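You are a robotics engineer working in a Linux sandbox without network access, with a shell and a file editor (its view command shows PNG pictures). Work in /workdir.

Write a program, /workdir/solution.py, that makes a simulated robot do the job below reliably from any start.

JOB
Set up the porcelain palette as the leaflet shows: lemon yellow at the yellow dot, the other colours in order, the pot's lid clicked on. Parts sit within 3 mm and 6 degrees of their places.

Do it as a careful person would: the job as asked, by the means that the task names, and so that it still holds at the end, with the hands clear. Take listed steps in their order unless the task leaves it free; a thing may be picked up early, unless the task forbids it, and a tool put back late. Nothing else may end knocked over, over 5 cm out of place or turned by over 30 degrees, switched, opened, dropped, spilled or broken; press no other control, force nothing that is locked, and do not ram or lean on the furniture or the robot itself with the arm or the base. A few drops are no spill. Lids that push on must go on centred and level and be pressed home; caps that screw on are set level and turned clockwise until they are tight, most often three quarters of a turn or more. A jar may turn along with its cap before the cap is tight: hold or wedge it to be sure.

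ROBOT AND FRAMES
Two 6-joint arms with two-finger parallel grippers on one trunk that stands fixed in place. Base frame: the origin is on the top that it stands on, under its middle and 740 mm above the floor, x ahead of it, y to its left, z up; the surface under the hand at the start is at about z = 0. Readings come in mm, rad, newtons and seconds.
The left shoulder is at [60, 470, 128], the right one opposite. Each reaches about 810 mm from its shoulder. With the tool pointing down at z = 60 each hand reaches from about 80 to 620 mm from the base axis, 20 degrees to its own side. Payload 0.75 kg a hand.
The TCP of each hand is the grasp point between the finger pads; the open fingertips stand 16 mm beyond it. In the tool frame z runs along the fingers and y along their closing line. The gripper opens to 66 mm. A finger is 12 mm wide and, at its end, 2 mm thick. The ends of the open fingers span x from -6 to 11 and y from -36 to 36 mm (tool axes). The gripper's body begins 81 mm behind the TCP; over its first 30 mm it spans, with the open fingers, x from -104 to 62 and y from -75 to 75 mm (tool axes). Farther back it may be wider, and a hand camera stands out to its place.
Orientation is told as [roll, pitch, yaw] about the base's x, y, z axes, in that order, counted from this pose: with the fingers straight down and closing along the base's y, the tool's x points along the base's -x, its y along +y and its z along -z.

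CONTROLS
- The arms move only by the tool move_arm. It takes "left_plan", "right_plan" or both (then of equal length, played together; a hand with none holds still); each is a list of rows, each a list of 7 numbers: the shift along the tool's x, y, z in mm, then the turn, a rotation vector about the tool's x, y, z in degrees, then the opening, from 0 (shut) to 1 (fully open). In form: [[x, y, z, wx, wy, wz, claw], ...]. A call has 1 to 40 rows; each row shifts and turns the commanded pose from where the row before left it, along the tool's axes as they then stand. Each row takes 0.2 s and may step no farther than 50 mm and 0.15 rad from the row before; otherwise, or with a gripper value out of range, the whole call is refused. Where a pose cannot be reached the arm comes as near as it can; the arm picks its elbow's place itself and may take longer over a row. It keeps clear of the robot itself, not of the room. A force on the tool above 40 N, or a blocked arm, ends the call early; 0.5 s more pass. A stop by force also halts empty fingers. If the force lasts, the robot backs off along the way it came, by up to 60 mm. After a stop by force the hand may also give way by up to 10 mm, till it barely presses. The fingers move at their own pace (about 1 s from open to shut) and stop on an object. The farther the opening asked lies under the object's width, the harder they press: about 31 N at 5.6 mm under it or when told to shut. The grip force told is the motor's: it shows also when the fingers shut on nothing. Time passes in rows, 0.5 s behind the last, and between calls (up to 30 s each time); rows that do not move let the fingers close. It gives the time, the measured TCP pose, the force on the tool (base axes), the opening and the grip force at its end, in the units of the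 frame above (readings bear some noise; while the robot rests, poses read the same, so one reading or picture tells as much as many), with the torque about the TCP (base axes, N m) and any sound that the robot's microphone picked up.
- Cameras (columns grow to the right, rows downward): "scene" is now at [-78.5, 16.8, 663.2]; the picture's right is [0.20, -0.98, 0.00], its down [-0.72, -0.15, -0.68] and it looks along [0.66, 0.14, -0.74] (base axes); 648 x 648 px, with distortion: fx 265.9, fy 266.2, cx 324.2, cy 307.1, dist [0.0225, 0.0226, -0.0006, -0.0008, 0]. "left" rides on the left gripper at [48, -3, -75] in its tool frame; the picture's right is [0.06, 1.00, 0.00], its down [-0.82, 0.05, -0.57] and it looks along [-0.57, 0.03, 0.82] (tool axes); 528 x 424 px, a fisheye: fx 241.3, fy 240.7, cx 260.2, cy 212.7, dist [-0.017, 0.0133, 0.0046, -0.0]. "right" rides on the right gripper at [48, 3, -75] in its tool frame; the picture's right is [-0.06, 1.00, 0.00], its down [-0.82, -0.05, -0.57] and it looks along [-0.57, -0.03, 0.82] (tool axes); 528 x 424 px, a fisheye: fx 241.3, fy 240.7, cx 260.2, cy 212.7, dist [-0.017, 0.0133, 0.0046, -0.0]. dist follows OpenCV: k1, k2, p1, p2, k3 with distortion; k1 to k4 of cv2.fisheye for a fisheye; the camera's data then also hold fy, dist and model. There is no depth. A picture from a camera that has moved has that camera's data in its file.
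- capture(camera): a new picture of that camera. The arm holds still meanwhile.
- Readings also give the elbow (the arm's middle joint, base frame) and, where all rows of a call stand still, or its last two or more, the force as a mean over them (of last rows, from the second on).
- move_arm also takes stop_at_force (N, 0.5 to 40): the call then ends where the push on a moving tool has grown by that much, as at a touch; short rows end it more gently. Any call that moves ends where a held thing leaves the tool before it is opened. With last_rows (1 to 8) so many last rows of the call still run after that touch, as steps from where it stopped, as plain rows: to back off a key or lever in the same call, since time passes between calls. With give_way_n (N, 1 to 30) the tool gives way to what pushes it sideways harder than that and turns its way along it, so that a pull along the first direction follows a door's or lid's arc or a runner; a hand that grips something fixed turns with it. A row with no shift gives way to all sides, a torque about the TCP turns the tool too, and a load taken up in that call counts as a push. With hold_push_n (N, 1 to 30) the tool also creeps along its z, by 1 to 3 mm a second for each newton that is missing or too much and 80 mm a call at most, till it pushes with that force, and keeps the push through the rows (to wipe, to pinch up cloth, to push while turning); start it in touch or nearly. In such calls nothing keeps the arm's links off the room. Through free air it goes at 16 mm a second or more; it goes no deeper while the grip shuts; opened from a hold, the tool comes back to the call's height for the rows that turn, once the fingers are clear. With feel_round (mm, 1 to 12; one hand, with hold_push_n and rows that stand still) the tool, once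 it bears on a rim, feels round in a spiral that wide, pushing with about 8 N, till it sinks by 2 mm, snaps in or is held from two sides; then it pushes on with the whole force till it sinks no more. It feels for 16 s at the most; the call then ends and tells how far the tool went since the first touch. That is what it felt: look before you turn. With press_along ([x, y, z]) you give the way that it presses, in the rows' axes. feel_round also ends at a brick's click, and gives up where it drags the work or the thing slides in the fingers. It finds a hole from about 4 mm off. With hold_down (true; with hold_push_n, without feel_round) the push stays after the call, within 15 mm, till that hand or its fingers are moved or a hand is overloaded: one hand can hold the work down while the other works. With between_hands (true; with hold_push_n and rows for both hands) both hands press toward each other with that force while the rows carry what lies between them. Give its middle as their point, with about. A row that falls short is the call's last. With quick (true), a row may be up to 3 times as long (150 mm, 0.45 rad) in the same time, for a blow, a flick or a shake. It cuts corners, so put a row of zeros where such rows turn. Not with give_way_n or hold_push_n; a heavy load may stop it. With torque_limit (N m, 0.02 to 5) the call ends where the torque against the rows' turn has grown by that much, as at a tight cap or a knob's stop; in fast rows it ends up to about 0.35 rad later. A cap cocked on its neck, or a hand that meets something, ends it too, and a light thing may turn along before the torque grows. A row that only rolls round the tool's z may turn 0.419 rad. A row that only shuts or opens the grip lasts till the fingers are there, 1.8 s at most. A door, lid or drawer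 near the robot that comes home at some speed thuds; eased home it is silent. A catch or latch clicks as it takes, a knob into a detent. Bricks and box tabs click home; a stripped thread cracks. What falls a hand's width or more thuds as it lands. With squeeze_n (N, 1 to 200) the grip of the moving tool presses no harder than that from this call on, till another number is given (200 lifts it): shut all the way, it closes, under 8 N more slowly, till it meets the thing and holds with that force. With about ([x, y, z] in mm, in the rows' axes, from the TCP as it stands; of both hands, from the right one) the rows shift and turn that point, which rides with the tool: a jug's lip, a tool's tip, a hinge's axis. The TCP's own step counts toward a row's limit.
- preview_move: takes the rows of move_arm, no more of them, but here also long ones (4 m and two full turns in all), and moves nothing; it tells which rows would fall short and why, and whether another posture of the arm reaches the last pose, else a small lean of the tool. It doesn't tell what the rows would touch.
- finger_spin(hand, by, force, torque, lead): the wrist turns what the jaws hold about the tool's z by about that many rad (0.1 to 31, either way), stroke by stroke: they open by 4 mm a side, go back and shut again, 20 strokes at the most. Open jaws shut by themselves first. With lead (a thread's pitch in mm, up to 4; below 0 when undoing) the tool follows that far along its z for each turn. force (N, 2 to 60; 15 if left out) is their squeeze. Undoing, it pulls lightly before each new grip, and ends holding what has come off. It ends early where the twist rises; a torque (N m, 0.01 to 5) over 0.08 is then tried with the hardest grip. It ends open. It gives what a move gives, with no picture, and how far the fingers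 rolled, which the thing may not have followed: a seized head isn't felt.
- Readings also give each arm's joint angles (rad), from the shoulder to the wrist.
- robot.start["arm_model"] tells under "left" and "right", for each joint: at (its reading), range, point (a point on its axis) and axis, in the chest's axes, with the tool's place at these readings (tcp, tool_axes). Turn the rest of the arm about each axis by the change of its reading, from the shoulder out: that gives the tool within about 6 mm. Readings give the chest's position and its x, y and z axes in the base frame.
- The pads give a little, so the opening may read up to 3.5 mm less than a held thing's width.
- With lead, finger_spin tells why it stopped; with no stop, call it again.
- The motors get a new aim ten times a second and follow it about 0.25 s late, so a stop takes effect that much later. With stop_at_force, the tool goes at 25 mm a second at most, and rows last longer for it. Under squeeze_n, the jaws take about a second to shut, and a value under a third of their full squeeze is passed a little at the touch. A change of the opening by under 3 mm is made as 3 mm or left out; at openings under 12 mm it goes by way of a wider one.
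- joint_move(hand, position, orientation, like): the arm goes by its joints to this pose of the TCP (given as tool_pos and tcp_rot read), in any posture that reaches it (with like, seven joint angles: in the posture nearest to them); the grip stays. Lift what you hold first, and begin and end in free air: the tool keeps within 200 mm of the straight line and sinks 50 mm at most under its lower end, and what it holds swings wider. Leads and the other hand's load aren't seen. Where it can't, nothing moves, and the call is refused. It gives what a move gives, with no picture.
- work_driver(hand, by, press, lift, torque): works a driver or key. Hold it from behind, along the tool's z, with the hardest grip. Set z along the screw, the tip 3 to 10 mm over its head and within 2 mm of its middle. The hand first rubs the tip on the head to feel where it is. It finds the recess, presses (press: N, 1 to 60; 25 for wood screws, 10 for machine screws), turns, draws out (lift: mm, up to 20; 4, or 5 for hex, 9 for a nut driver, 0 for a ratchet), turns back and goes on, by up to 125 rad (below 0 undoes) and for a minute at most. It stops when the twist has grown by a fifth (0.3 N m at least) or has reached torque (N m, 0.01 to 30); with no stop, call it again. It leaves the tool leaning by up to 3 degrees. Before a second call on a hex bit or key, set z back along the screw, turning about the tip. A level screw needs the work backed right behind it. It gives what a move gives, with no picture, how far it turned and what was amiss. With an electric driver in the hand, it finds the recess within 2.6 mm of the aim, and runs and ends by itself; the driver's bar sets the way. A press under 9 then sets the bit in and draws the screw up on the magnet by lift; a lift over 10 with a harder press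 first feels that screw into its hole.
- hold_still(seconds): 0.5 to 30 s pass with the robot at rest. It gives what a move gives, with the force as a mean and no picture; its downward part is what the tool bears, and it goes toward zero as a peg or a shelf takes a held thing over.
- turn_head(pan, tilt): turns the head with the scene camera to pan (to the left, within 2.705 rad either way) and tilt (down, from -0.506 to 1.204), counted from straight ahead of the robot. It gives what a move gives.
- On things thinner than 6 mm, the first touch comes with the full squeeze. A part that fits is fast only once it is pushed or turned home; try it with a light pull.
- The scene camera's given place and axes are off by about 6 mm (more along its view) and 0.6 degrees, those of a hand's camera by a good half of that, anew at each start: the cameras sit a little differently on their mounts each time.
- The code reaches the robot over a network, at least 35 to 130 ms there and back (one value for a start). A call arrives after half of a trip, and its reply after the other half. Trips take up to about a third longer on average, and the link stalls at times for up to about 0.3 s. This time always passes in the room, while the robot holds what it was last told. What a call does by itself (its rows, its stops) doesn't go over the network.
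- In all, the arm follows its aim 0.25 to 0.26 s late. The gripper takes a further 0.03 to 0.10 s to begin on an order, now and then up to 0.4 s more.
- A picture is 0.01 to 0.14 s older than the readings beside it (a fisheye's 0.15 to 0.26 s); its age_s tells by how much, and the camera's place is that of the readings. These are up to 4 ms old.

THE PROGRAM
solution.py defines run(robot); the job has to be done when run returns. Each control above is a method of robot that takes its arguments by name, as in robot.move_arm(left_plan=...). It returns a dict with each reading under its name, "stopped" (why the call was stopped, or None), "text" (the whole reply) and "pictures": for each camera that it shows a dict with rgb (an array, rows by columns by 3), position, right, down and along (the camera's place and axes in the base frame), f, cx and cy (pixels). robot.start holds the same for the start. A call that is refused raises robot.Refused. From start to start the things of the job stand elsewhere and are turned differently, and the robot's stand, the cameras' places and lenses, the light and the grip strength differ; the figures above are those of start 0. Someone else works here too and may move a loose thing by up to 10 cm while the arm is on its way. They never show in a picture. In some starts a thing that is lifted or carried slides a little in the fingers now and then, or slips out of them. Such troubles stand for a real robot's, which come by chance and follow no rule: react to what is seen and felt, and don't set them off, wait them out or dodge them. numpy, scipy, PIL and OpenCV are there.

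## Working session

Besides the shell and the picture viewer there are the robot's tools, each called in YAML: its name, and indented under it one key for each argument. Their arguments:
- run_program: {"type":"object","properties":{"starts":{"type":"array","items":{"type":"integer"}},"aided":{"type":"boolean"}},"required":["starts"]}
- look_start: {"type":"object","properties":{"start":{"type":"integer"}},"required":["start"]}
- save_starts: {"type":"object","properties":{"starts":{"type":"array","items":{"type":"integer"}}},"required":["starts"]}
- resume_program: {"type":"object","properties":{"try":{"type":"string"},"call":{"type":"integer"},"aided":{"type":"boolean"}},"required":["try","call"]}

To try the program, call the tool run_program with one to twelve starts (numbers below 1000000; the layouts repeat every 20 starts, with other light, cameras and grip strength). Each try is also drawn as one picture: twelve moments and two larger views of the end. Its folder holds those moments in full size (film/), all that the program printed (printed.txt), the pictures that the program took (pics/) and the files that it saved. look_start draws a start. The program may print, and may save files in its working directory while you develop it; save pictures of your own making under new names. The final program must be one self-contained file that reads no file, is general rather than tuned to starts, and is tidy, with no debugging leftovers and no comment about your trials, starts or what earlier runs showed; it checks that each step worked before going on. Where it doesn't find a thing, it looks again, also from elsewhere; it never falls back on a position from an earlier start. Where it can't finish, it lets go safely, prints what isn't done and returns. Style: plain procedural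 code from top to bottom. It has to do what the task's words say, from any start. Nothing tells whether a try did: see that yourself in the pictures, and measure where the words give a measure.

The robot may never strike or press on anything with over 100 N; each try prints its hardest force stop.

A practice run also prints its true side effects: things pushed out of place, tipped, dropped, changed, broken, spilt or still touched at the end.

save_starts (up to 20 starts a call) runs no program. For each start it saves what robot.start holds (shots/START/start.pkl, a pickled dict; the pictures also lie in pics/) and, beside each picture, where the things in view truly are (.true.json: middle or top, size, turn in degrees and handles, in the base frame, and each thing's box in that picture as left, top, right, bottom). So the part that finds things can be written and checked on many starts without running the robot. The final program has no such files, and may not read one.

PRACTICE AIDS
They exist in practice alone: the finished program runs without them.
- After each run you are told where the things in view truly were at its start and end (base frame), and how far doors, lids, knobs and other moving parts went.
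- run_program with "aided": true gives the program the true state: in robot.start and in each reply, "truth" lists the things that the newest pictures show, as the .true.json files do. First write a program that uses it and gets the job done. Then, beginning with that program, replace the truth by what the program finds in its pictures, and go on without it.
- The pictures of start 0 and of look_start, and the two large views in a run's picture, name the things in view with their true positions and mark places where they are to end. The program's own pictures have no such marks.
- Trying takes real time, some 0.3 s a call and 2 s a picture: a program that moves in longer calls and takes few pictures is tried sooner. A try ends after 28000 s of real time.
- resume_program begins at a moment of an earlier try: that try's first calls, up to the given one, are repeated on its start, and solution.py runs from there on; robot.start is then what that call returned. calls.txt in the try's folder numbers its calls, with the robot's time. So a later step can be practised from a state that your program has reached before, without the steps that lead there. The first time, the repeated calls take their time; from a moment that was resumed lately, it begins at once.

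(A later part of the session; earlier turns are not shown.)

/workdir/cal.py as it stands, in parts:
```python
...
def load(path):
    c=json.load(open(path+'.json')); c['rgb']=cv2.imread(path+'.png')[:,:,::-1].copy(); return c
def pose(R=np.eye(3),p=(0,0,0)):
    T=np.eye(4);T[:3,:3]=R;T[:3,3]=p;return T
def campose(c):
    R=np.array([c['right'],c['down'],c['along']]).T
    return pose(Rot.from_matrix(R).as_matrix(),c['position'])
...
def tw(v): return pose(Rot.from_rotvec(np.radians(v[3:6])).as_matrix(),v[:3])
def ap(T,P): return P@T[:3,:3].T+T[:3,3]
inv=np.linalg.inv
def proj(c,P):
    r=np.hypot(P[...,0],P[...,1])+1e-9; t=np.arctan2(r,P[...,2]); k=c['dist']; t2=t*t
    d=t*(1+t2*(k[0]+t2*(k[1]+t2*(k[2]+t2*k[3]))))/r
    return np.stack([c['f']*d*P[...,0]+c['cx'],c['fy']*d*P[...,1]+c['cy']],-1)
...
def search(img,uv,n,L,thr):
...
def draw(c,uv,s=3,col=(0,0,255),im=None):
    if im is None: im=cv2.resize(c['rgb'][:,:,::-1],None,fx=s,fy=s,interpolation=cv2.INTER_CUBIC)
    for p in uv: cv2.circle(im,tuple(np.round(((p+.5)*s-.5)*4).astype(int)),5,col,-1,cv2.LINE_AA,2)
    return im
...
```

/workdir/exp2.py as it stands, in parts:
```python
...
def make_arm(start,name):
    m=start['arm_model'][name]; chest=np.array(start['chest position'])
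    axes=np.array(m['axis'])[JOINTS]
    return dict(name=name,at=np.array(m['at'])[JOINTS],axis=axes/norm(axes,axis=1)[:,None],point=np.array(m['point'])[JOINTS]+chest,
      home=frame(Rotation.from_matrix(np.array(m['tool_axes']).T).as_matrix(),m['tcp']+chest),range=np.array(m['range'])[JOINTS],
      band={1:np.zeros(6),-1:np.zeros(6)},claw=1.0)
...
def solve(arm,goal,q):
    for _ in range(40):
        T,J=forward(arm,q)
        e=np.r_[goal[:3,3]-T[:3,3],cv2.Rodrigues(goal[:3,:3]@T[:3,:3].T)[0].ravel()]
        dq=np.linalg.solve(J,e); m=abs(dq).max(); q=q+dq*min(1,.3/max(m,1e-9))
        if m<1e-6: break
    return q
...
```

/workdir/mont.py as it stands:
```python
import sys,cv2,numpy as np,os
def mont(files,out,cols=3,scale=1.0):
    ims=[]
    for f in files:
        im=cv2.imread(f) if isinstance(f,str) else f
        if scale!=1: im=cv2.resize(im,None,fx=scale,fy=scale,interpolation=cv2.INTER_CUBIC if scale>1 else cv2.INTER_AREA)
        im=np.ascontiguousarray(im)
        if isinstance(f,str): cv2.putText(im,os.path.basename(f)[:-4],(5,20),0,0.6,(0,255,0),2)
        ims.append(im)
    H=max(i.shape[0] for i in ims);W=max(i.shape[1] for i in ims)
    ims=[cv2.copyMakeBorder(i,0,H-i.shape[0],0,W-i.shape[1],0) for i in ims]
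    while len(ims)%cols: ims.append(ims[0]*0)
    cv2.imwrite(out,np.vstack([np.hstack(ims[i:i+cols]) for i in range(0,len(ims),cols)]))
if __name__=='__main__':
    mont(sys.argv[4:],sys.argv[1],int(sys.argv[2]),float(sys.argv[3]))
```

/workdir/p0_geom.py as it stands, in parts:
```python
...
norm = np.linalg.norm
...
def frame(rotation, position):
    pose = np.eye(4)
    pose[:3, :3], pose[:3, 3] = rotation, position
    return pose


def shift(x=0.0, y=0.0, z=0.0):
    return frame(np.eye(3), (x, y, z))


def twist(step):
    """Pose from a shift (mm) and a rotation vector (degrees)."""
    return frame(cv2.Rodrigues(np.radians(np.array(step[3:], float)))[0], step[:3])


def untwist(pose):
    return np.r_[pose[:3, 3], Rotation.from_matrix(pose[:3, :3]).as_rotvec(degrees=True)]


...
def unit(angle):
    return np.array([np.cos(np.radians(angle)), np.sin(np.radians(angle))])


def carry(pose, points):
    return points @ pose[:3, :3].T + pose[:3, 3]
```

run_program:
  starts: [5]

```text
start 5: the program ran to its end; ended at 228 s after 196 calls; force stops 0; side effects: none; picture: runs/006_start5/film.png
truly, at the start (base frame, mm): porcelain palette middle [344.0, -28.0, 7.0], turned -93.0 degrees; lemon yellow paint well middle [306.0, 277.0, 14.0], turned -92.0 degrees; ochre paint well middle [246.0, -411.0, 14.0], turned -89.0 degrees; orange paint well middle [214.0, 354.0, 14.0], turned -82.0 degrees; scarlet paint well middle [334.0, -410.0, 14.0], turned 86.0 degrees; rose paint well middle [223.0, 190.0, 14.0], turned -87.0 degrees; violet paint well middle [244.0, -247.0, 14.0], turned -84.0 degrees; ultramarine paint well middle [332.0, -246.0, 14.0], turned 86.0 degrees; turquoise paint well middle [311.0, 195.0, 14.0], turned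 93.0 degrees; sap green paint well middle [219.0, 272.0, 14.0], turned 98.0 degrees; burnt sienna paint well middle [245.0, -329.0, 14.0], turned 86.0 degrees; slate grey paint well middle [302.0, 359.0, 14.0], turned 93.0 degrees; lamp black paint well middle [333.0, -328.0, 14.0], turned -84.0 degrees; small mixing cup middle [389.0, 364.0, 14.0], turned -87.0 degrees; small mixing cup middle [399.0, 200.0, 14.0], turned -87.0 degrees; small mixing cup middle [420.0, -244.0, 14.0], turned -89.0 degrees
truly, at the end (base frame, mm): porcelain palette middle [344.0, -28.0, 7.0], turned -93.0 degrees; lemon yellow paint well middle [306.0, 277.0, 14.0], turned -92.0 degrees; ochre paint well middle [246.0, -411.0, 14.0], turned -89.0 degrees; orange paint well middle [214.0, 354.0, 14.0], turned -82.0 degrees; scarlet paint well middle [334.0, -410.0, 14.0], turned 86.0 degrees; rose paint well middle [223.0, 190.0, 14.0], turned -87.0 degrees; violet paint well middle [244.0, -247.0, 14.0], turned -84.0 degrees; ultramarine paint well middle [332.0, -246.0, 14.0], turned 86.0 degrees; turquoise paint well middle [311.0, 195.0, 14.0], turned 93.0 degrees; sap green paint well middle [219.0, 272.0, 14.0], turned 98.0 degrees; burnt sienna paint well middle [245.0, -329.0, 14.0], turned 86.0 degrees; slate grey paint well middle [302.0, 359.0, 14.0], turned 93.0 degrees; lamp black paint well middle [333.0, -328.0, 14.0], turned -84.0 degrees; small mixing cup middle [389.0, 364.0, 14.0], turned -87.0 degrees; small mixing cup middle [399.0, 200.0, 14.0], turned -87.0 degrees; small mixing cup middle [420.0, -244.0, 14.0], turned -89.0 degrees
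fk [-0.1  0.2 -0.4  0.1 -0.1 -0.1]
1.0 [333.6, 469.6, 255.6] [0.003, 0.009, -0.004] None
fk [ 0.1  0.   0.1 -0.1 -0.   0.1]
2.1 [333.3, -468.7, 255.8] [-0.004, 0.012, 0.002] None
```

```bash
cd /workdir; cat > plot.py <<'E'
import cv2,numpy as np
COL=[(0,0,220),(0,150,0),(220,0,0),(0,160,200),(180,0,180),(120,120,0),(0,0,0)]
def plot(series,W=1500,H=200,title='',x=None):
    im=np.full((H,W,3),255,np.uint8); a=np.concatenate([np.ravel(s) for s in series]); lo,hi=np.nanmin(a),np.nanmax(a); hi+=1e-6
    Y=lambda v:int(H-10-(v-lo)/(hi-lo)*(H-20))
    st=10**np.floor(np.log10((hi-lo)/2)); st*=1 if (hi-lo)/st<8 else 2 if (hi-lo)/st<14 else 5
    for g in np.arange(np.ceil(lo/st)*st,hi,st): cv2.line(im,(35,Y(g)),(W,Y(g)),(220,220,220)); cv2.putText(im,'%g'%round(g,4),(0,Y(g)+4),0,.4,(0,0,0))
    for k,s in enumerate(series):
        xs=np.arange(len(s)) if x is None else np.array(x); xs=(xs-xs.min())/(np.ptp(xs)+1e-9)
        P=np.array([(40+int(i*(W-50)),Y(v)) for i,v in zip(xs,s)])
        if x is None: cv2.polylines(im,[P],False,COL[k%7],1,cv2.LINE_AA)
        for p in P: cv2.circle(im,tuple(map(int,p)),2,COL[k%7],-1)
    cv2.putText(im,title,(45,15),0,.5,(0,0,0)); return im
E
python3 -c "
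import pickle,numpy as np,cv2
from plot import plot
s,log=pickle.load(open('runs/006_start5/log.pkl','rb'))
qc=np.array([l[1] for l in log])*1e3;q=np.array([l[2] for l in log])*1e3;qr=np.array([l[3] for l in log])[:,[0,1,3,4,5,6]]*1e3
cv2.imwrite('v/a.png',np.vstack([plot([qc[:,j]-qc[0,j],q[:,j]-qc[0,j],qr[:,j]-qc[0,j]],title='joint %d cmd(red) solved(green) read(blue)'%j) for j in range(6)]))
"
```

```text
(no output)
```

View /workdir/v/a.png

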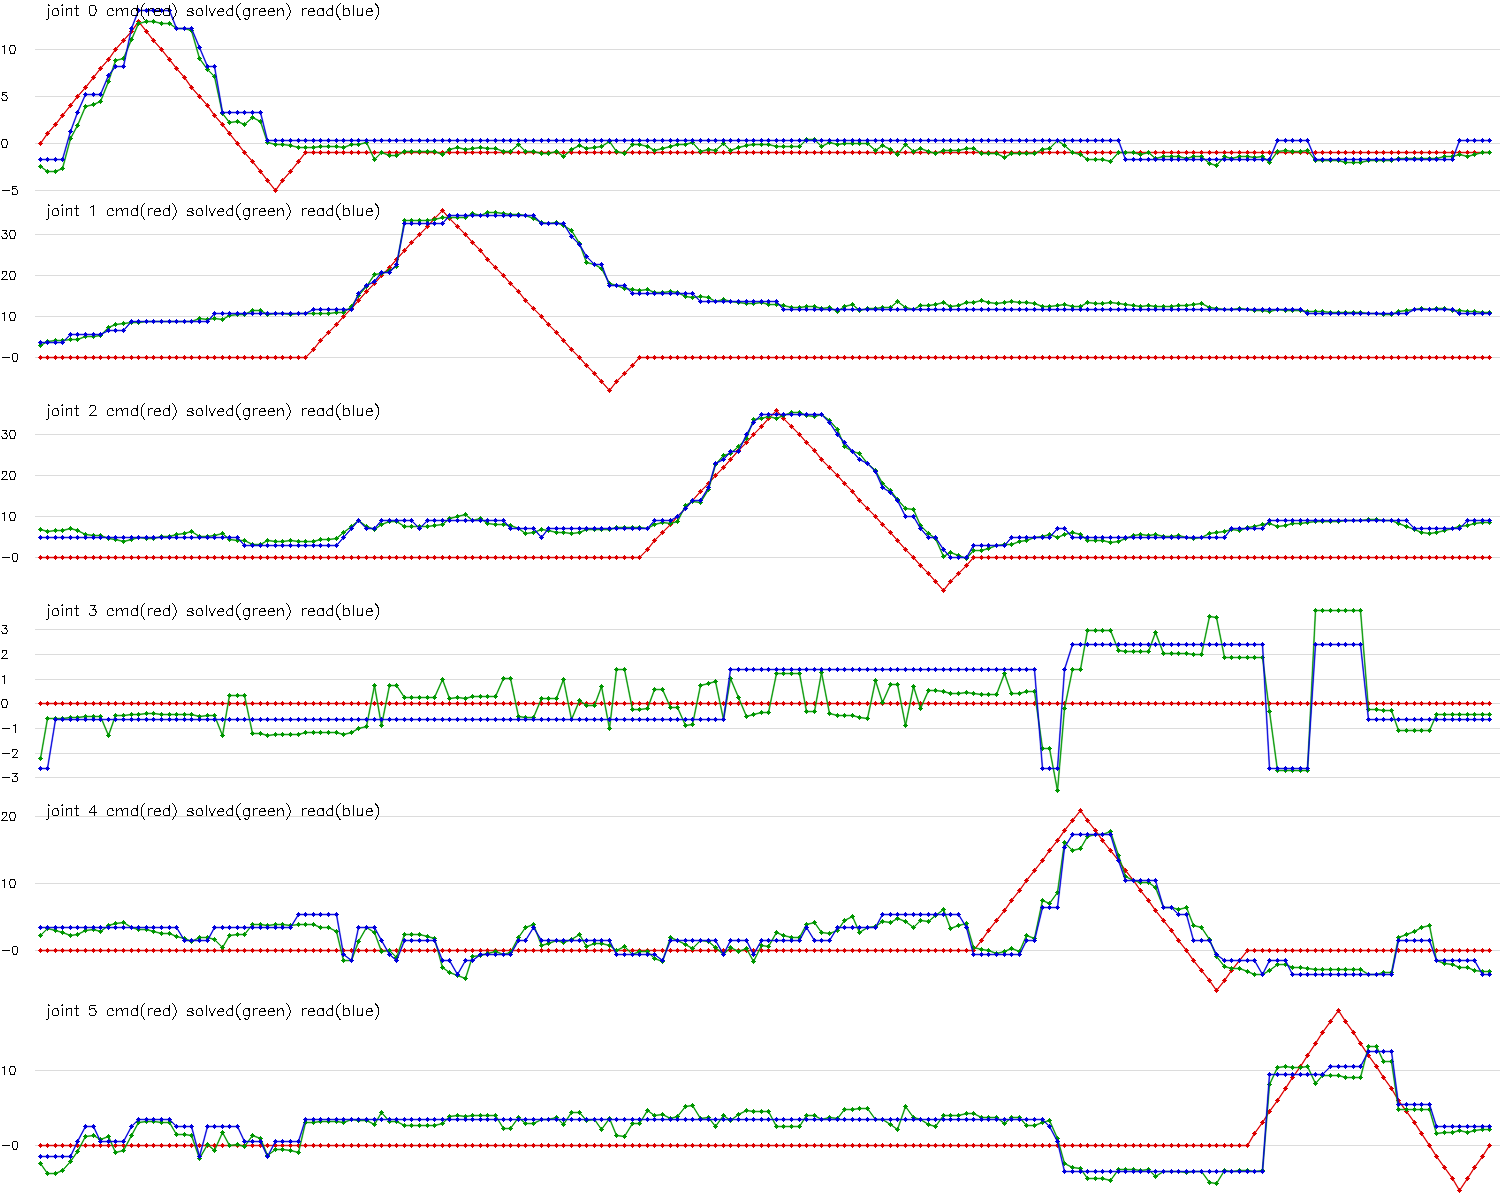

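```bash
cd /workdir; ls runs/005_start5/pics | grep png | tr '\n' ' '; python3 - <<'E'
import glob,cv2,numpy as np
from mont import mont
L=sorted(glob.glob('runs/005_start5/pics/*_left.png'))[1:]; R=sorted(glob.glob('runs/005_start5/pics/*_right.png'))[1:]
g=lambda f:(255*(cv2.imread(f)/255.)**.6).astype(np.uint8)
mont([g(f) for f in (L[5],L[1],L[4],R[5],R[1],R[2])],'v/a.png',3)
E
```

```text
000_left.png 000_right.png 000_scene.png 143_left.png 144_right.png 147_left.png 148_right.png 150_left.png 151_right.png 153_left.png 154_right.png 156_left.png 157_right.png 160_left.png 161_right.png 162_scene.png 
```

View /workdir/v/a.png

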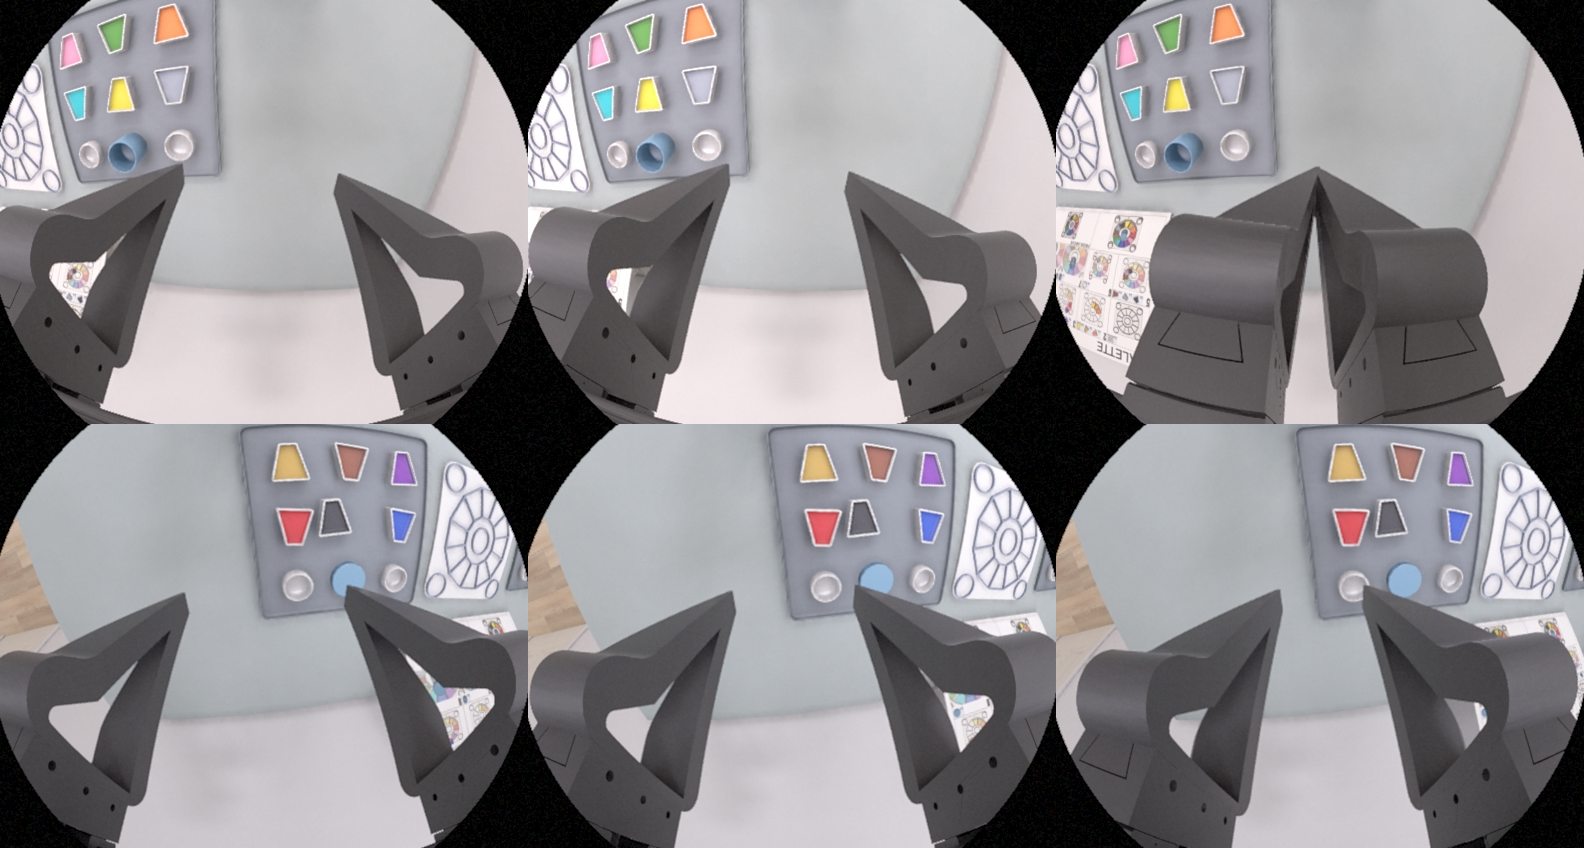

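```bash
cd /workdir; cat > t5.py <<'E'
from cal import *
import glob
D=np.diag([-1.,1,-1,1])
def readpose(r,h): return pose(Rot.from_euler('xyz',r[h+'_tcp_rot']).as_matrix(),r[h+'_tool_pos'])@D
views=[];nom={}
for s in range(20):
    d=pickle.load(open(f'shots/{s}/start.pkl','rb'))
    for h in('left','right'):
        c=d['pictures'][h]; m=inv(readpose(d,h))@campose(c); nom[s,h]=m
        if s<4: print(s,h,m[:3,3],Rot.from_matrix(m[:3,:3]).as_rotvec(degrees=True),c['f'],c['cx'],c['cy'],c['dist'],d['pictures']['scene']['f'])
        views.append((c,(s,h),d[h+'_grip_width']))
for h,ws in(('left',[55.9,50,32.9,17,0,65.9]),('right',[55.9,48.9,32.9,15.9,0,65.9])):
    for f,w in zip(sorted(glob.glob(f'runs/005_start5/pics/*_{h}.png'))[1:],ws):
        if w>30: views.append((load(f[:-4]),(5,h),w))
keys=list(nom)
def ray(c,u,v):
    x=np.array([(u-c['cx'])/c['f'],(v-c['cy'])/c['fy']]);r=np.hypot(*x);return np.r_[x/r*np.sin(r),np.cos(r)]
c=views[40+3][0];m=nom[5,'left']
for uv in[(183,164),(184,181),(127,358),(339,173),(334,191),(376,365)]:
    d=m[:3,:3]@ray(c,*uv); y=-33 if uv[0]<260 else 33; print(uv,m[:3,3]+d*(y-m[1,3])/d[1])
pickle.dump((views,nom),open('fingers.pkl','wb'))
E
python3 t5.py
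```

```text
0 left [ 48.66  -3.19 -74.92] [-28.13 -26.34  83.62] 241.3 260.2 212.7 [-0.02  0.01  0.   -0.  ] 265.9
0 right [ 47.96   2.77 -74.81] [-26.91 -28.47  90.18] 241.3 260.2 212.7 [-0.02  0.01  0.   -0.  ] 265.9
1 left [ 47.6   -1.94 -75.14] [-28.14 -26.36  83.7 ] 241.3 260.2 212.7 [-0.02  0.01  0.   -0.  ] 265.6
1 right [ 47.85   2.82 -75.05] [-26.96 -28.58  90.28] 241.3 260.2 212.7 [-0.02  0.01  0.   -0.  ] 265.6
2 left [ 48.65  -3.65 -74.83] [-28.06 -26.39  83.51] 241.3 260.2 212.7 [-0.02  0.01  0.   -0.  ] 264.6
2 right [ 47.57   2.97 -75.08] [-26.84 -28.54  90.17] 241.3 260.2 212.7 [-0.02  0.01  0.   -0.  ] 264.6
3 left [ 47.06  -2.51 -74.92] [-28.1  -26.4   83.63] 241.3 260.2 212.7 [-0.02  0.01  0.   -0.  ] 315.4
3 right [ 47.99   3.01 -75.36] [-26.87 -28.41  90.27] 241.3 260.2 212.7 [-0.02  0.01  0.   -0.  ] 315.4
(183, 164) [  6.15 -33.    16.97]
(184, 181) [ -1.58 -33.    15.96]
(127, 358) [-12.15 -33.   -57.88]
(339, 173) [ 7.47 33.   13.55]
(334, 191) [-1.8  33.   14.34]
(376, 365) [-14.4   33.   -56.98]
```

```bash
cd /workdir; cat > t6.py <<'E'
from cal import *
from mont import mont
from scipy.sparse import lil_matrix
views,nom=pickle.load(open('fingers.pkl','rb'));keys=list(nom)
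g=np.array([6.8,0.3,15.5, -1.7,15.3, -13,-57, 17,18,-27],float)
def model(g,w):
    A=np.array([g[0],g[1],g[2]]);B=np.array([g[3],0,g[4]]);C=np.array([g[5],0,g[6]]);D=g[7:10];A0=A*[1,0,1]
    P=[];T=[]
    for s in(-1,1):
        for a,b,k,lo,hi in((D,A,14,.15,.9),(A0,B,4,.3,.8),(B,C,16,.06,.9)):
            f=np.linspace(lo,hi,k)[:,None];p=(a+(b-a)*f+[0,w/2,0])*[1,s,1];P.append(p);T.append(np.tile((b-a)*[1,s,1]*-s/np.linalg.norm(b-a),(k,1)))
    return np.vstack(P),np.vstack(T)
off={k:np.zeros(6) for k in keys}
def pr(v,g,o):
    c,k,w=v;P,T=model(g,w);M=inv(pose(p=o[:3])@nom[k]@tw(np.r_[0,0,0,o[3:]]))
    uv=proj(c,ap(M,P));t=proj(c,ap(M,P+T*.1))-uv;t/=np.linalg.norm(t,axis=1)[:,None];return uv,np.c_[t[:,1],-t[:,0]]
imgs=[np.log(cv2.GaussianBlur(v[0]['rgb'].astype(np.float32).max(2),(0,0),.7)+30)*100 for v in views]
for it,L in enumerate([16,14,10,6,4,3,3,2]):
    M=[]
    for v,im in zip(views,imgs):
        uv,n=pr(v,g,off[v[1]]);d,ok=search(im,uv,n,L,8);M.append((uv+n*d[:,None],n,ok))
    g0=g.copy()
    def res(x):
        r=[((pr(v,x[:10],x[10+6*keys.index(v[1]):][:6])[0]-m[0])*m[1]).sum(1)*m[2] for v,m in zip(views,M)]
        return np.r_[np.concatenate(r),(x[10:].reshape(-1,6)/[2,2,2,.25,.25,.25]).ravel()*.3,(x[:10]-g0)*.05]
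    n=len(M[0][0]);S=lil_matrix((n*len(views)+240+10,250));S[:n*len(views),:10]=1
    for i,v in enumerate(views): k=10+6*keys.index(v[1]);S[i*n:i*n+n,k:k+6]=1
    for i in range(240):S[n*len(views)+i,10+i]=1
    for i in range(10):S[n*len(views)+240+i,i]=1
    s=least_squares(res,np.r_[g,np.concatenate([off[k] for k in keys])],jac_sparsity=S,loss='cauchy',f_scale=L/4,max_nfev=15)
    g=s.x[:10];off={k:s.x[10+6*i:16+6*i] for i,k in enumerate(keys)}
    print(g,np.median(abs(s.fun[:n*len(views)])),np.mean([m[2].mean() for m in M]))
O=np.array(list(off.values()));print(O.mean(0),O.std(0));print(O[:12])
print('true mount std',np.array([nom[k][:3,3]+off[k][:3] for k in keys])[::2].std(0),'given std',np.array([nom[k][:3,3] for k in keys])[::2].std(0))
mont([draw(views[i][0],pr(views[i],g,off[views[i][1]])[0],1.5) for i in(0,7)],'v/a.png',2)
E
python3 t6.py
```

```text
[  7.45   1.81  16.43  -1.42  14.8  -13.5  -56.85  16.48  19.23 -25.57] 0.833962785378863 0.9834558823529412
[  7.68   1.78  16.33  -1.45  14.68 -13.3  -56.9   16.39  19.25 -25.48] 0.7780565014785933 0.9981617647058822
[  7.71   1.77  16.25  -1.59  14.67 -13.22 -56.88  16.37  19.22 -25.45] 0.6494923710654472 0.9911151960784315
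[  7.69   1.8   16.19  -1.68  14.7  -13.41 -56.84  16.3   19.39 -25.46] 0.48565641493444023 0.9742647058823529
[  7.69   1.86  16.11  -1.72  14.75 -13.5  -56.85  16.33  19.34 -25.46] 0.3739689253919183 0.9509803921568628
[  7.7    1.86  16.05  -1.67  14.78 -13.65 -56.82  16.29  19.35 -25.41] 0.292606216467319 0.9206495098039215
[  7.69   1.9   16.03  -1.75  14.85 -13.59 -56.81  16.29  19.38 -25.38] 0.2625266044995526 0.91421568627451
[  7.71   1.9   16.01  -1.7   14.93 -13.61 -56.81  16.27  19.37 -25.37] 0.19786891529177747 0.8789828431372549
[-0.19 -0.02 -0.04 -0.32  0.03  0.04] [1.52 0.74 0.86 0.92 0.79 0.26]
[[-2.33  0.98  0.32 -1.84  0.41  0.68]
 [-1.21 -0.58  0.75 -0.29 -0.69  0.63]
 [-0.76  0.65  1.21  0.26  1.1   0.02]
 [ 1.   -0.45 -0.95 -0.15 -0.48 -0.01]
 [-1.34  1.04  0.62 -0.74  1.28  0.34]
 [-2.12 -0.45  0.64 -1.2  -0.28  0.17]
 [-1.67  0.71  0.27 -0.87  0.64  0.19]
 [ 0.24 -1.81 -0.78 -0.82 -1.36 -0.15]
 [ 1.85  0.36 -0.75  0.57  0.19  0.1 ]
 [-0.91 -0.31 -0.92 -1.5   0.15  0.14]
 [ 0.38  0.24  0.17  0.45 -0.06 -0.47]
 [-2.43 -0.88  3.53 -0.26 -0.84 -0.4 ]]
true mount std [1.43 0.75 0.74] given std [0.62 0.67 0.11]
```

View /workdir/v/a.png

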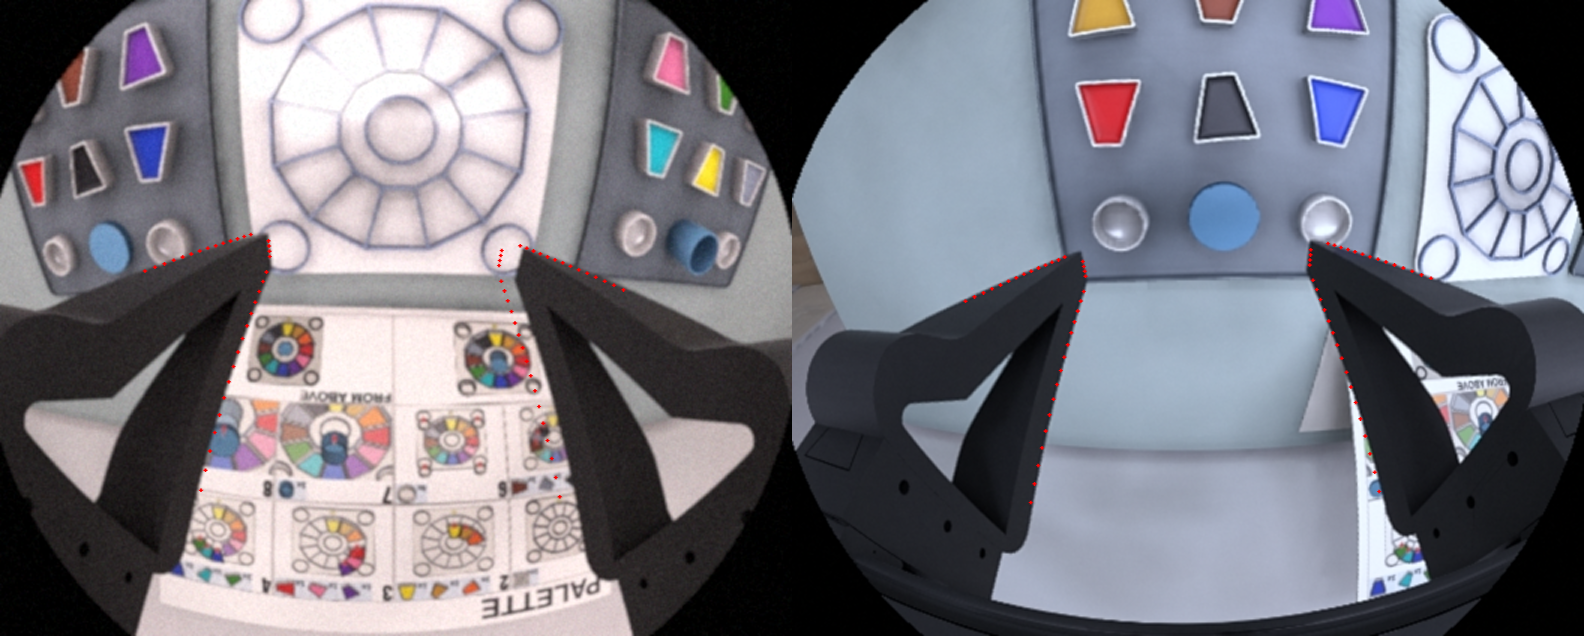

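```bash
cd /workdir; cat > p1_vis.py <<'E'
# ---------------------------------------------------------------- pictures and edge fitting

def make_view(picture):
    """A picture with its lens, its nominal pose and the channels that edges are sought in."""
    rgb = cv2.GaussianBlur(np.asarray(picture["rgb"], np.float32), (0, 0), 0.7)
    axes = np.array([picture["right"], picture["down"], picture["along"]], float).T
    rows, columns = np.indices(rgb.shape[:2])
    free = (columns > 3) & (columns < rgb.shape[1] - 4) & (rows > 3) & (rows < rgb.shape[0] - 4)
    if picture["model"] == "fisheye":
        free &= np.hypot(columns - picture["cx"], rows - picture["cy"]) < 1.05 * picture["f"]
    view = {key: picture[key] for key in ("f", "fy", "cx", "cy", "dist", "model")}
    view.update(rgb=rgb, free=free, pose=frame(Rotation.from_matrix(axes).as_matrix(), picture["position"]))
    return view


def project(view, points):
    """Pixels of points that are given in the camera's frame."""
    x, y, z = points[..., 0], points[..., 1], points[..., 2]
    k = view["dist"]
    if view["model"] == "fisheye":
        radius = np.hypot(x, y) + 1e-9
        angle = np.arctan2(radius, z)
        square = angle * angle
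        scale = angle * (1 + square * (k[0] + square * (k[1] + square * (k[2] + square * k[3])))) / radius
        u, v = x * scale, y * scale
    else:
        x, y = x / np.maximum(z, 1e-3), y / np.maximum(z, 1e-3)
        square = x * x + y * y
        scale = 1 + square * (k[0] + square * (k[1] + square * k[4]))
        u = x * scale + 2 * k[2] * x * y + k[3] * (square + 2 * x * x)
        v = y * scale + 2 * k[3] * x * y + k[2] * (square + 2 * y * y)
    return np.stack([view["f"] * u + view["cx"], view["fy"] * v + view["cy"]], -1)


def pixels_at(image, pixels):
    """Bilinear samples of an image at an (n, m, 2) array of pixels."""
    pixels = np.clip(pixels, -1e4, 1e4).astype(np.float32)
    return cv2.remap(image, pixels, None, cv2.INTER_LINEAR, borderMode=cv2.BORDER_REPLICATE)


def is_free(free, pixels):
    columns = np.clip(np.rint(pixels[..., 0]), 0, free.shape[1] - 1).astype(int)
    rows = np.clip(np.rint(pixels[..., 1]), 0, free.shape[0] - 1).astype(int)
    return free[rows, columns]


def line_edge(start, end, count, trim=0.0):
    """Edge samples (point, tangent); seen from above, the channel is higher to the right of the tangent."""
    start, end = np.array(start, float), np.array(end, float)
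    length = norm(end - start)
    tangent = (end - start) / length
    points = start + np.linspace(trim, length - trim, count)[:, None] * tangent
    return np.hstack([points, np.tile(tangent, (count, 1))])


def ring_edge(centre, radius, z, count, outward):
    """Edge samples on a level circle; outward is +1 where the channel is higher outside."""
    cos, sin = unit((np.arange(count) + 0.5) * 360 / count)
    return np.c_[centre[0] + radius * cos, centre[1] + radius * sin, np.full(count, float(z)),
                 -sin * outward, cos * outward, np.zeros(count)]


def facing(edges, eye):
    """Which level edges have the eye on their higher side."""
    return (eye[0] - edges[:, 0]) * edges[:, 4] - (eye[1] - edges[:, 1]) * edges[:, 3] > 0


def edge_pixels(view, pose, edges):
    """Pixels of edge samples and the unit normals toward their higher side."""
    pixels = project(view, carry(pose, edges[:, :3]))
    tangent = project(view, carry(pose, edges[:, :3] + 0.1 * edges[:, 3:6])) - pixels
    tangent /= norm(tangent, axis=1)[:, None] + 1e-12
    return pixels, np.c_[-tangent[:, 1], tangent[:, 0]]


def seek_edges(channel, pixels, normals, reach, least):
    """Offset along each normal to the best rising edge within reach, and whether there is one."""
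    steps = np.arange(-reach - 1, reach + 1.01, 0.5)
    line = pixels[:, None] + normals[:, None] * steps[None, :, None]
    across = np.c_[-normals[:, 1], normals[:, 0]][:, None]
    profile = sum(pixels_at(channel, line + across * side) for side in (-1.5, 0, 1.5)) / 3
    slope = profile[:, 2:] - profile[:, :-2]
    before, peak, after, steps = slope[:, :-2], slope[:, 1:-1], slope[:, 2:], steps[2:-2]
    merit = peak * (peak >= before) * (peak >= after) * (peak > least) / (1 + (steps / reach) ** 2)
    at = np.arange(len(pixels)), merit.argmax(1)
    bend = np.minimum(before[at] - 2 * peak[at] + after[at], -1e-6)
    return steps[at[1]] + np.clip(0.25 * (before[at] - after[at]) / bend, -0.5, 0.5), merit[at] > 0


def fit_edges(view, channel, model, pose, spread, reaches, free=None, least=2.0):
    """Refine a model's pose in the camera's frame; spread (mm, degrees) says how far the guess may be off.

    Gives the pose, the number of samples that lie on an edge and the number of samples in view.
    """
    free = view["free"] if free is None else free
    guess, swell = pose, 0.0
    stiffness = 1 / np.r_[spread, 0.3] ** 2
    nudges = [twist(0.01 * row) for row in np.eye(6)]
    for reach in reaches:
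        edges = model(inv(pose)[:3, 3])
        pixels, normals = edge_pixels(view, pose, edges)
        shown = is_free(free, pixels)
        if shown.sum() < 8:
            return guess, 0, 1
        edges, pixels, normals = edges[shown], pixels[shown], normals[shown]
        offsets, found = seek_edges(channel, pixels, normals, reach, least)
        target = pixels + normals * offsets[:, None]
        slopes = [((project(view, carry(pose @ nudge, edges[:, :3])) - pixels) * normals).sum(1) / 0.01
                  for nudge in nudges]
        jacobian = np.c_[np.array(slopes).T, np.ones(len(edges))]
        for scale in (reach / 2, reach / 4, reach / 5):
            miss = ((target - project(view, carry(pose, edges[:, :3]))) * normals).sum(1) - swell
            weight = found / (1 + (miss / scale) ** 2) / max(1.0, reach / 3) ** 2
            pull = jacobian.T @ (weight * miss) - stiffness * np.r_[untwist(inv(guess) @ pose), swell]
            step = np.linalg.solve(jacobian.T @ (jacobian * weight[:, None]) + np.diag(stiffness), pull)
            pose, swell = pose @ twist(step[:6]), swell + step[6]
    return pose, int((found & (abs(miss) < 0.9)).sum()), len(edges)


def best_guesses(view, channel, edges, poses, blur, count, free=None):
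    """The poses at which a model's edges best agree with the blurred picture."""
    free = view["free"] if free is None else free
    soft = cv2.GaussianBlur(channel, (0, 0), blur)
    slope = np.dstack([cv2.Sobel(soft, -1, 1, 0), cv2.Sobel(soft, -1, 0, 1)])
    size = norm(slope, axis=2, keepdims=True)
    slope *= free[..., None] / (size + np.percentile(size, 75) + 1e-3)
    poses = np.array(poses)
    ends = [project(view, np.einsum("kij,nj->kni", poses[:, :3, :3], points) + poses[:, None, :3, 3])
            for points in (edges[:, :3], edges[:, :3] + 0.1 * edges[:, 3:6])]
    tangent = ends[1] - ends[0]
    tangent /= norm(tangent, axis=2, keepdims=True) + 1e-12
    seen = pixels_at(slope.astype(np.float32), ends[0])
    merit = (seen[..., 1] * tangent[..., 0] - seen[..., 0] * tangent[..., 1]).sum(1)
    return list(poses[np.argsort(-merit)[:count]])


E
cat > dev.py <<'E'
import json,pickle,glob,sys,os,time
from mont import mont
for f in sorted(glob.glob('/workdir/p[0-9]_*.py')): exec(compile(open(f).read(),f,'exec'))
np.set_printoptions(precision=2,suppress=True,linewidth=170)
def load(path):
    c=json.load(open(path+'.json')); c['rgb']=cv2.imread(path+'.png')[:,:,::-1].copy(); return c
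def draw(v,uv,s=3,col=(0,0,255),im=None,r=5):
    if im is None: im=cv2.resize(np.clip(v['rgb'],0,255).astype(np.uint8)[:,:,::-1],None,fx=s,fy=s,interpolation=cv2.INTER_CUBIC)
    for p in uv: cv2.circle(im,tuple(np.round(((p+.5)*s-.5)*4).astype(int)),r,col,-1,cv2.LINE_AA,2)
    return im
def geofit(items,model,g,free,reach=2,rounds=3,least=2.):
    """items: [view,channel,pose,freemask]; refines geometry g and poses."""
    from scipy.optimize import least_squares
    for _ in range(rounds):
        M=[]
        for it in items:
            v,ch,T=it[:3];eye=inv(T)[:3,3];E=model(g,eye,it);uv,n=edge_pixels(v,T,E);d,ok=seek_edges(ch,uv,n,reach,least);ok&=is_free(it[3],uv);M.append((eye,ok,uv+n*d[:,None],n))
        def r1(gg,it,m,x): return (((project(it[0],carry(it[2]@twist(x),model(gg,m[0],it)[:,:3]))-m[2])*m[3]).sum(1))[m[1]]
        X=np.zeros((len(items),6))
        for k in range(6):
            H=np.eye(len(free))*1e-3;b=np.zeros(len(free));keep=[]
            for it,m,x in zip(items,M,X):
                r=r1(g,it,m,x);w=1/(1+(r/(reach/4))**2)
                A=np.array([(r1(g,it,m,x+e*1e-3)-r)/1e-3 for e in np.eye(6)]).T
                B=np.array([(r1({**g,f:g[f]+1e-3},it,m,x)-r)/1e-3 for f in free]).T
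                pri=np.diag(1/np.array(it[4],float)**2); x0=untwist(inv(it[5])@it[2]@twist(x))
                Hi=inv(A.T@(A*w[:,None])+pri);C=A.T@(B*w[:,None]);a=A.T@(w*r)+pri@x0
                H+=B.T@(B*w[:,None])-C.T@Hi@C;b+=B.T@(w*r)-C.T@Hi@a;keep.append((Hi,C,a,r))
            dg=-np.linalg.solve(H,b)
            for f,d in zip(free,dg): g[f]+=d
            for x,(Hi,C,a,r) in zip(X,keep): x-=Hi@(a+C@dg)
        for it,x in zip(items,X): it[2]=it[2]@twist(x)
    r=np.concatenate([k[3] for k in keep])
    print({k:round(float(x),2) for k,x in g.items()},'med',np.median(abs(r)).round(3),'n',len(r),'sd',np.sqrt(np.diag(inv(H)))*.3)
E
cat > t6.py <<'E'
from dev import *
views,nom=pickle.load(open('fingers.pkl','rb'))
g=dict(ax=7.7,ay=1.9,az=16,bx=-1.7,bz=15,cx=-13.6,dx=16.3,dy=19.4,w=0)
def model(g,eye,it):
    w=it[6]+g['w'];A=np.array([g['ax'],g['ay'],g['az']]);B=np.array([g['bx'],0,g['bz']]);C=np.array([g['cx'],0,-57]);D=np.array([g['dx'],g['dy'],-25.]);E=[]
    for s in(-1,1):
        for a,b,k,t in((D,A,14,4),(A*[1,0,1],B,4,2.5),(B,C,16,5)):
            a,b=(a+[0,w/2,0])*[1,s,1],(b+[0,w/2,0])*[1,s,1]
            E.append(line_edge(*((b,a) if s<0 else (a,b)),k,t))
    return np.vstack(E)
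items=[]
for c,k,w in views:
    v=make_view(c);ch=np.minimum(v['rgb'].max(2),110);T=inv(nom[k]);it=[v,ch,T,v['free'],[3,3,3,.35,.35,.35],T,w]
    E=model(g,None,it);r=np.arange(-6,6.1,1.5)
    best=max((fit_edges(v,ch,lambda e:E,p,[3,3,3,.2,.2,.2],(5,3,2)) for p in best_guesses(v,ch,E,[T@shift(a,b,c) for a in r for b in r for c in r],2.5,3)),key=lambda f:f[1])
    it[2]=best[0];items.append(it)
geofit(items,model,g,[k for k in g if k!='w'],3);geofit(items,model,g,list(g),2,5)
O=np.array([np.r_[inv(it[2])[:3,3]-inv(it[5])[:3,3],untwist(it[5]@inv(it[2]))[3:]] for it in items]);print(O[:40].mean(0),O[:40].std(0));print(O[:6]);print(O[10:12]);print(O[40:])
mont([draw(items[i][0],edge_pixels(items[i][0],items[i][2],model(g,None,items[i]))[0],1.5) for i in(0,7)],'v/a.png',2)
E
python3 t6.py
```

```text
{'ax': 10.68, 'ay': -5.26, 'az': 14.16, 'bx': -0.57, 'bz': 14.31, 'cx': -12.56, 'dx': 20.04, 'dy': 7.7, 'w': 0.0} med 0.189 n 3125 sd [0.17 0.39 0.14 0.13 0.14 0.13 0.16 0.34]
{'ax': 9.85, 'ay': -5.34, 'az': 16.17, 'bx': -1.67, 'bz': 16.33, 'cx': -14.02, 'dx': 19.42, 'dy': 9.06, 'w': 1.44} med 0.176 n 3043 sd [0.31 0.44 0.59 0.33 0.59 0.42 0.21 0.43 0.4 ]
[ 0.1  -0.1  -0.23 -0.01  0.04  0.02] [2.83 1.99 3.01 0.15 0.2  0.26]
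[[-5.57 -0.59  6.69 -0.21  0.04 -0.05]
 [-1.72 -2.66  3.01  0.12  0.05  0.39]
 [-0.48  1.75  4.54 -0.14 -0.06 -0.35]
 [ 1.8  -1.14 -2.59  0.05 -0.03 -0.01]
 [-1.41  3.06  1.55 -0.33  0.    0.07]
 [-3.1  -1.97  3.43 -0.34  0.06  0.01]]
[[ 1.55 -0.03 -0.28  0.14  0.08 -0.46]
 [-1.45 -2.44  2.01 -0.1   0.06 -0.32]]
[[ 1.25  0.22 -0.66  0.18 -0.04 -0.63]
 [ 1.1   0.4  -0.17  0.16 -0.09 -0.57]
 [-0.05  0.79  1.89  0.15 -0.08 -0.22]
 [ 1.54 -0.28 -0.81  0.15  0.18 -0.63]
 [-2.34 -2.41  2.67  0.29  0.03 -0.25]
 [-2.24 -2.45  2.52  0.13  0.07 -0.16]
 [-2.06 -2.42  1.29  0.03 -0.02 -0.1 ]
 [-1.41 -2.19  1.96 -0.16 -0.05 -0.23]]
```

```bash
cd /workdir; sed -i 's/^for c,k,w in views:/for c,k,w in [v for v in views if v[2]>45]:/; s/ay=1.9/ay=1.0/; s/^geofit(items.*/F=[k for k in g if k not in ("w","ay","dy")];geofit(items,model,g,F,3);geofit(items,model,g,F+["dy"],2,5)/; s/np.arange(-6,6.1,1.5)/np.arange(-9,9.1,1.5)/' t6.py; python3 t6.py
```

```text
{'ax': 8.94, 'ay': 1.0, 'az': 14.68, 'bx': -0.65, 'bz': 14.67, 'cx': -12.7, 'dx': 16.71, 'dy': 19.4, 'w': 0.0} med 0.188 n 3126 sd [0.13 0.15 0.13 0.15 0.14 0.14]
{'ax': 8.91, 'ay': 1.0, 'az': 14.32, 'bx': -0.64, 'bz': 14.35, 'cx': -12.66, 'dx': 19.26, 'dy': 10.18, 'w': 0.0} med 0.167 n 3110 sd [0.13 0.15 0.13 0.15 0.14 0.17 0.34]
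[ 0.08 -0.11 -0.23 -0.02  0.05  0.02] [2.78 1.95 2.88 0.21 0.24 0.24]
[[-5.46 -0.43  6.27 -0.33 -0.    0.01]
 [-1.7  -2.68  2.92  0.1   0.07  0.4 ]
 [-0.51  1.73  4.43 -0.08 -0.05 -0.35]
 [ 1.73 -1.27 -2.5   0.09  0.02 -0.05]
 [-1.41  3.1   1.55 -0.34 -0.01  0.09]
 [-3.03 -2.05  3.28 -0.43  0.11  0.01]]
[[ 1.5   0.08 -0.24  0.18  0.05 -0.43]
 [-1.43 -2.45  1.96 -0.15  0.07 -0.31]]
[[ 0.92  0.06  0.05  0.28  0.1  -0.53]
 [ 0.7   0.45  0.79  0.28 -0.06 -0.48]
 [ 1.51 -0.17 -0.75  0.15  0.16 -0.59]
 [-2.47 -2.48  2.97  0.3   0.08 -0.23]
 [-2.71 -2.58  3.64  0.25  0.13 -0.21]
 [-1.38 -2.24  1.95 -0.21 -0.03 -0.25]]
```

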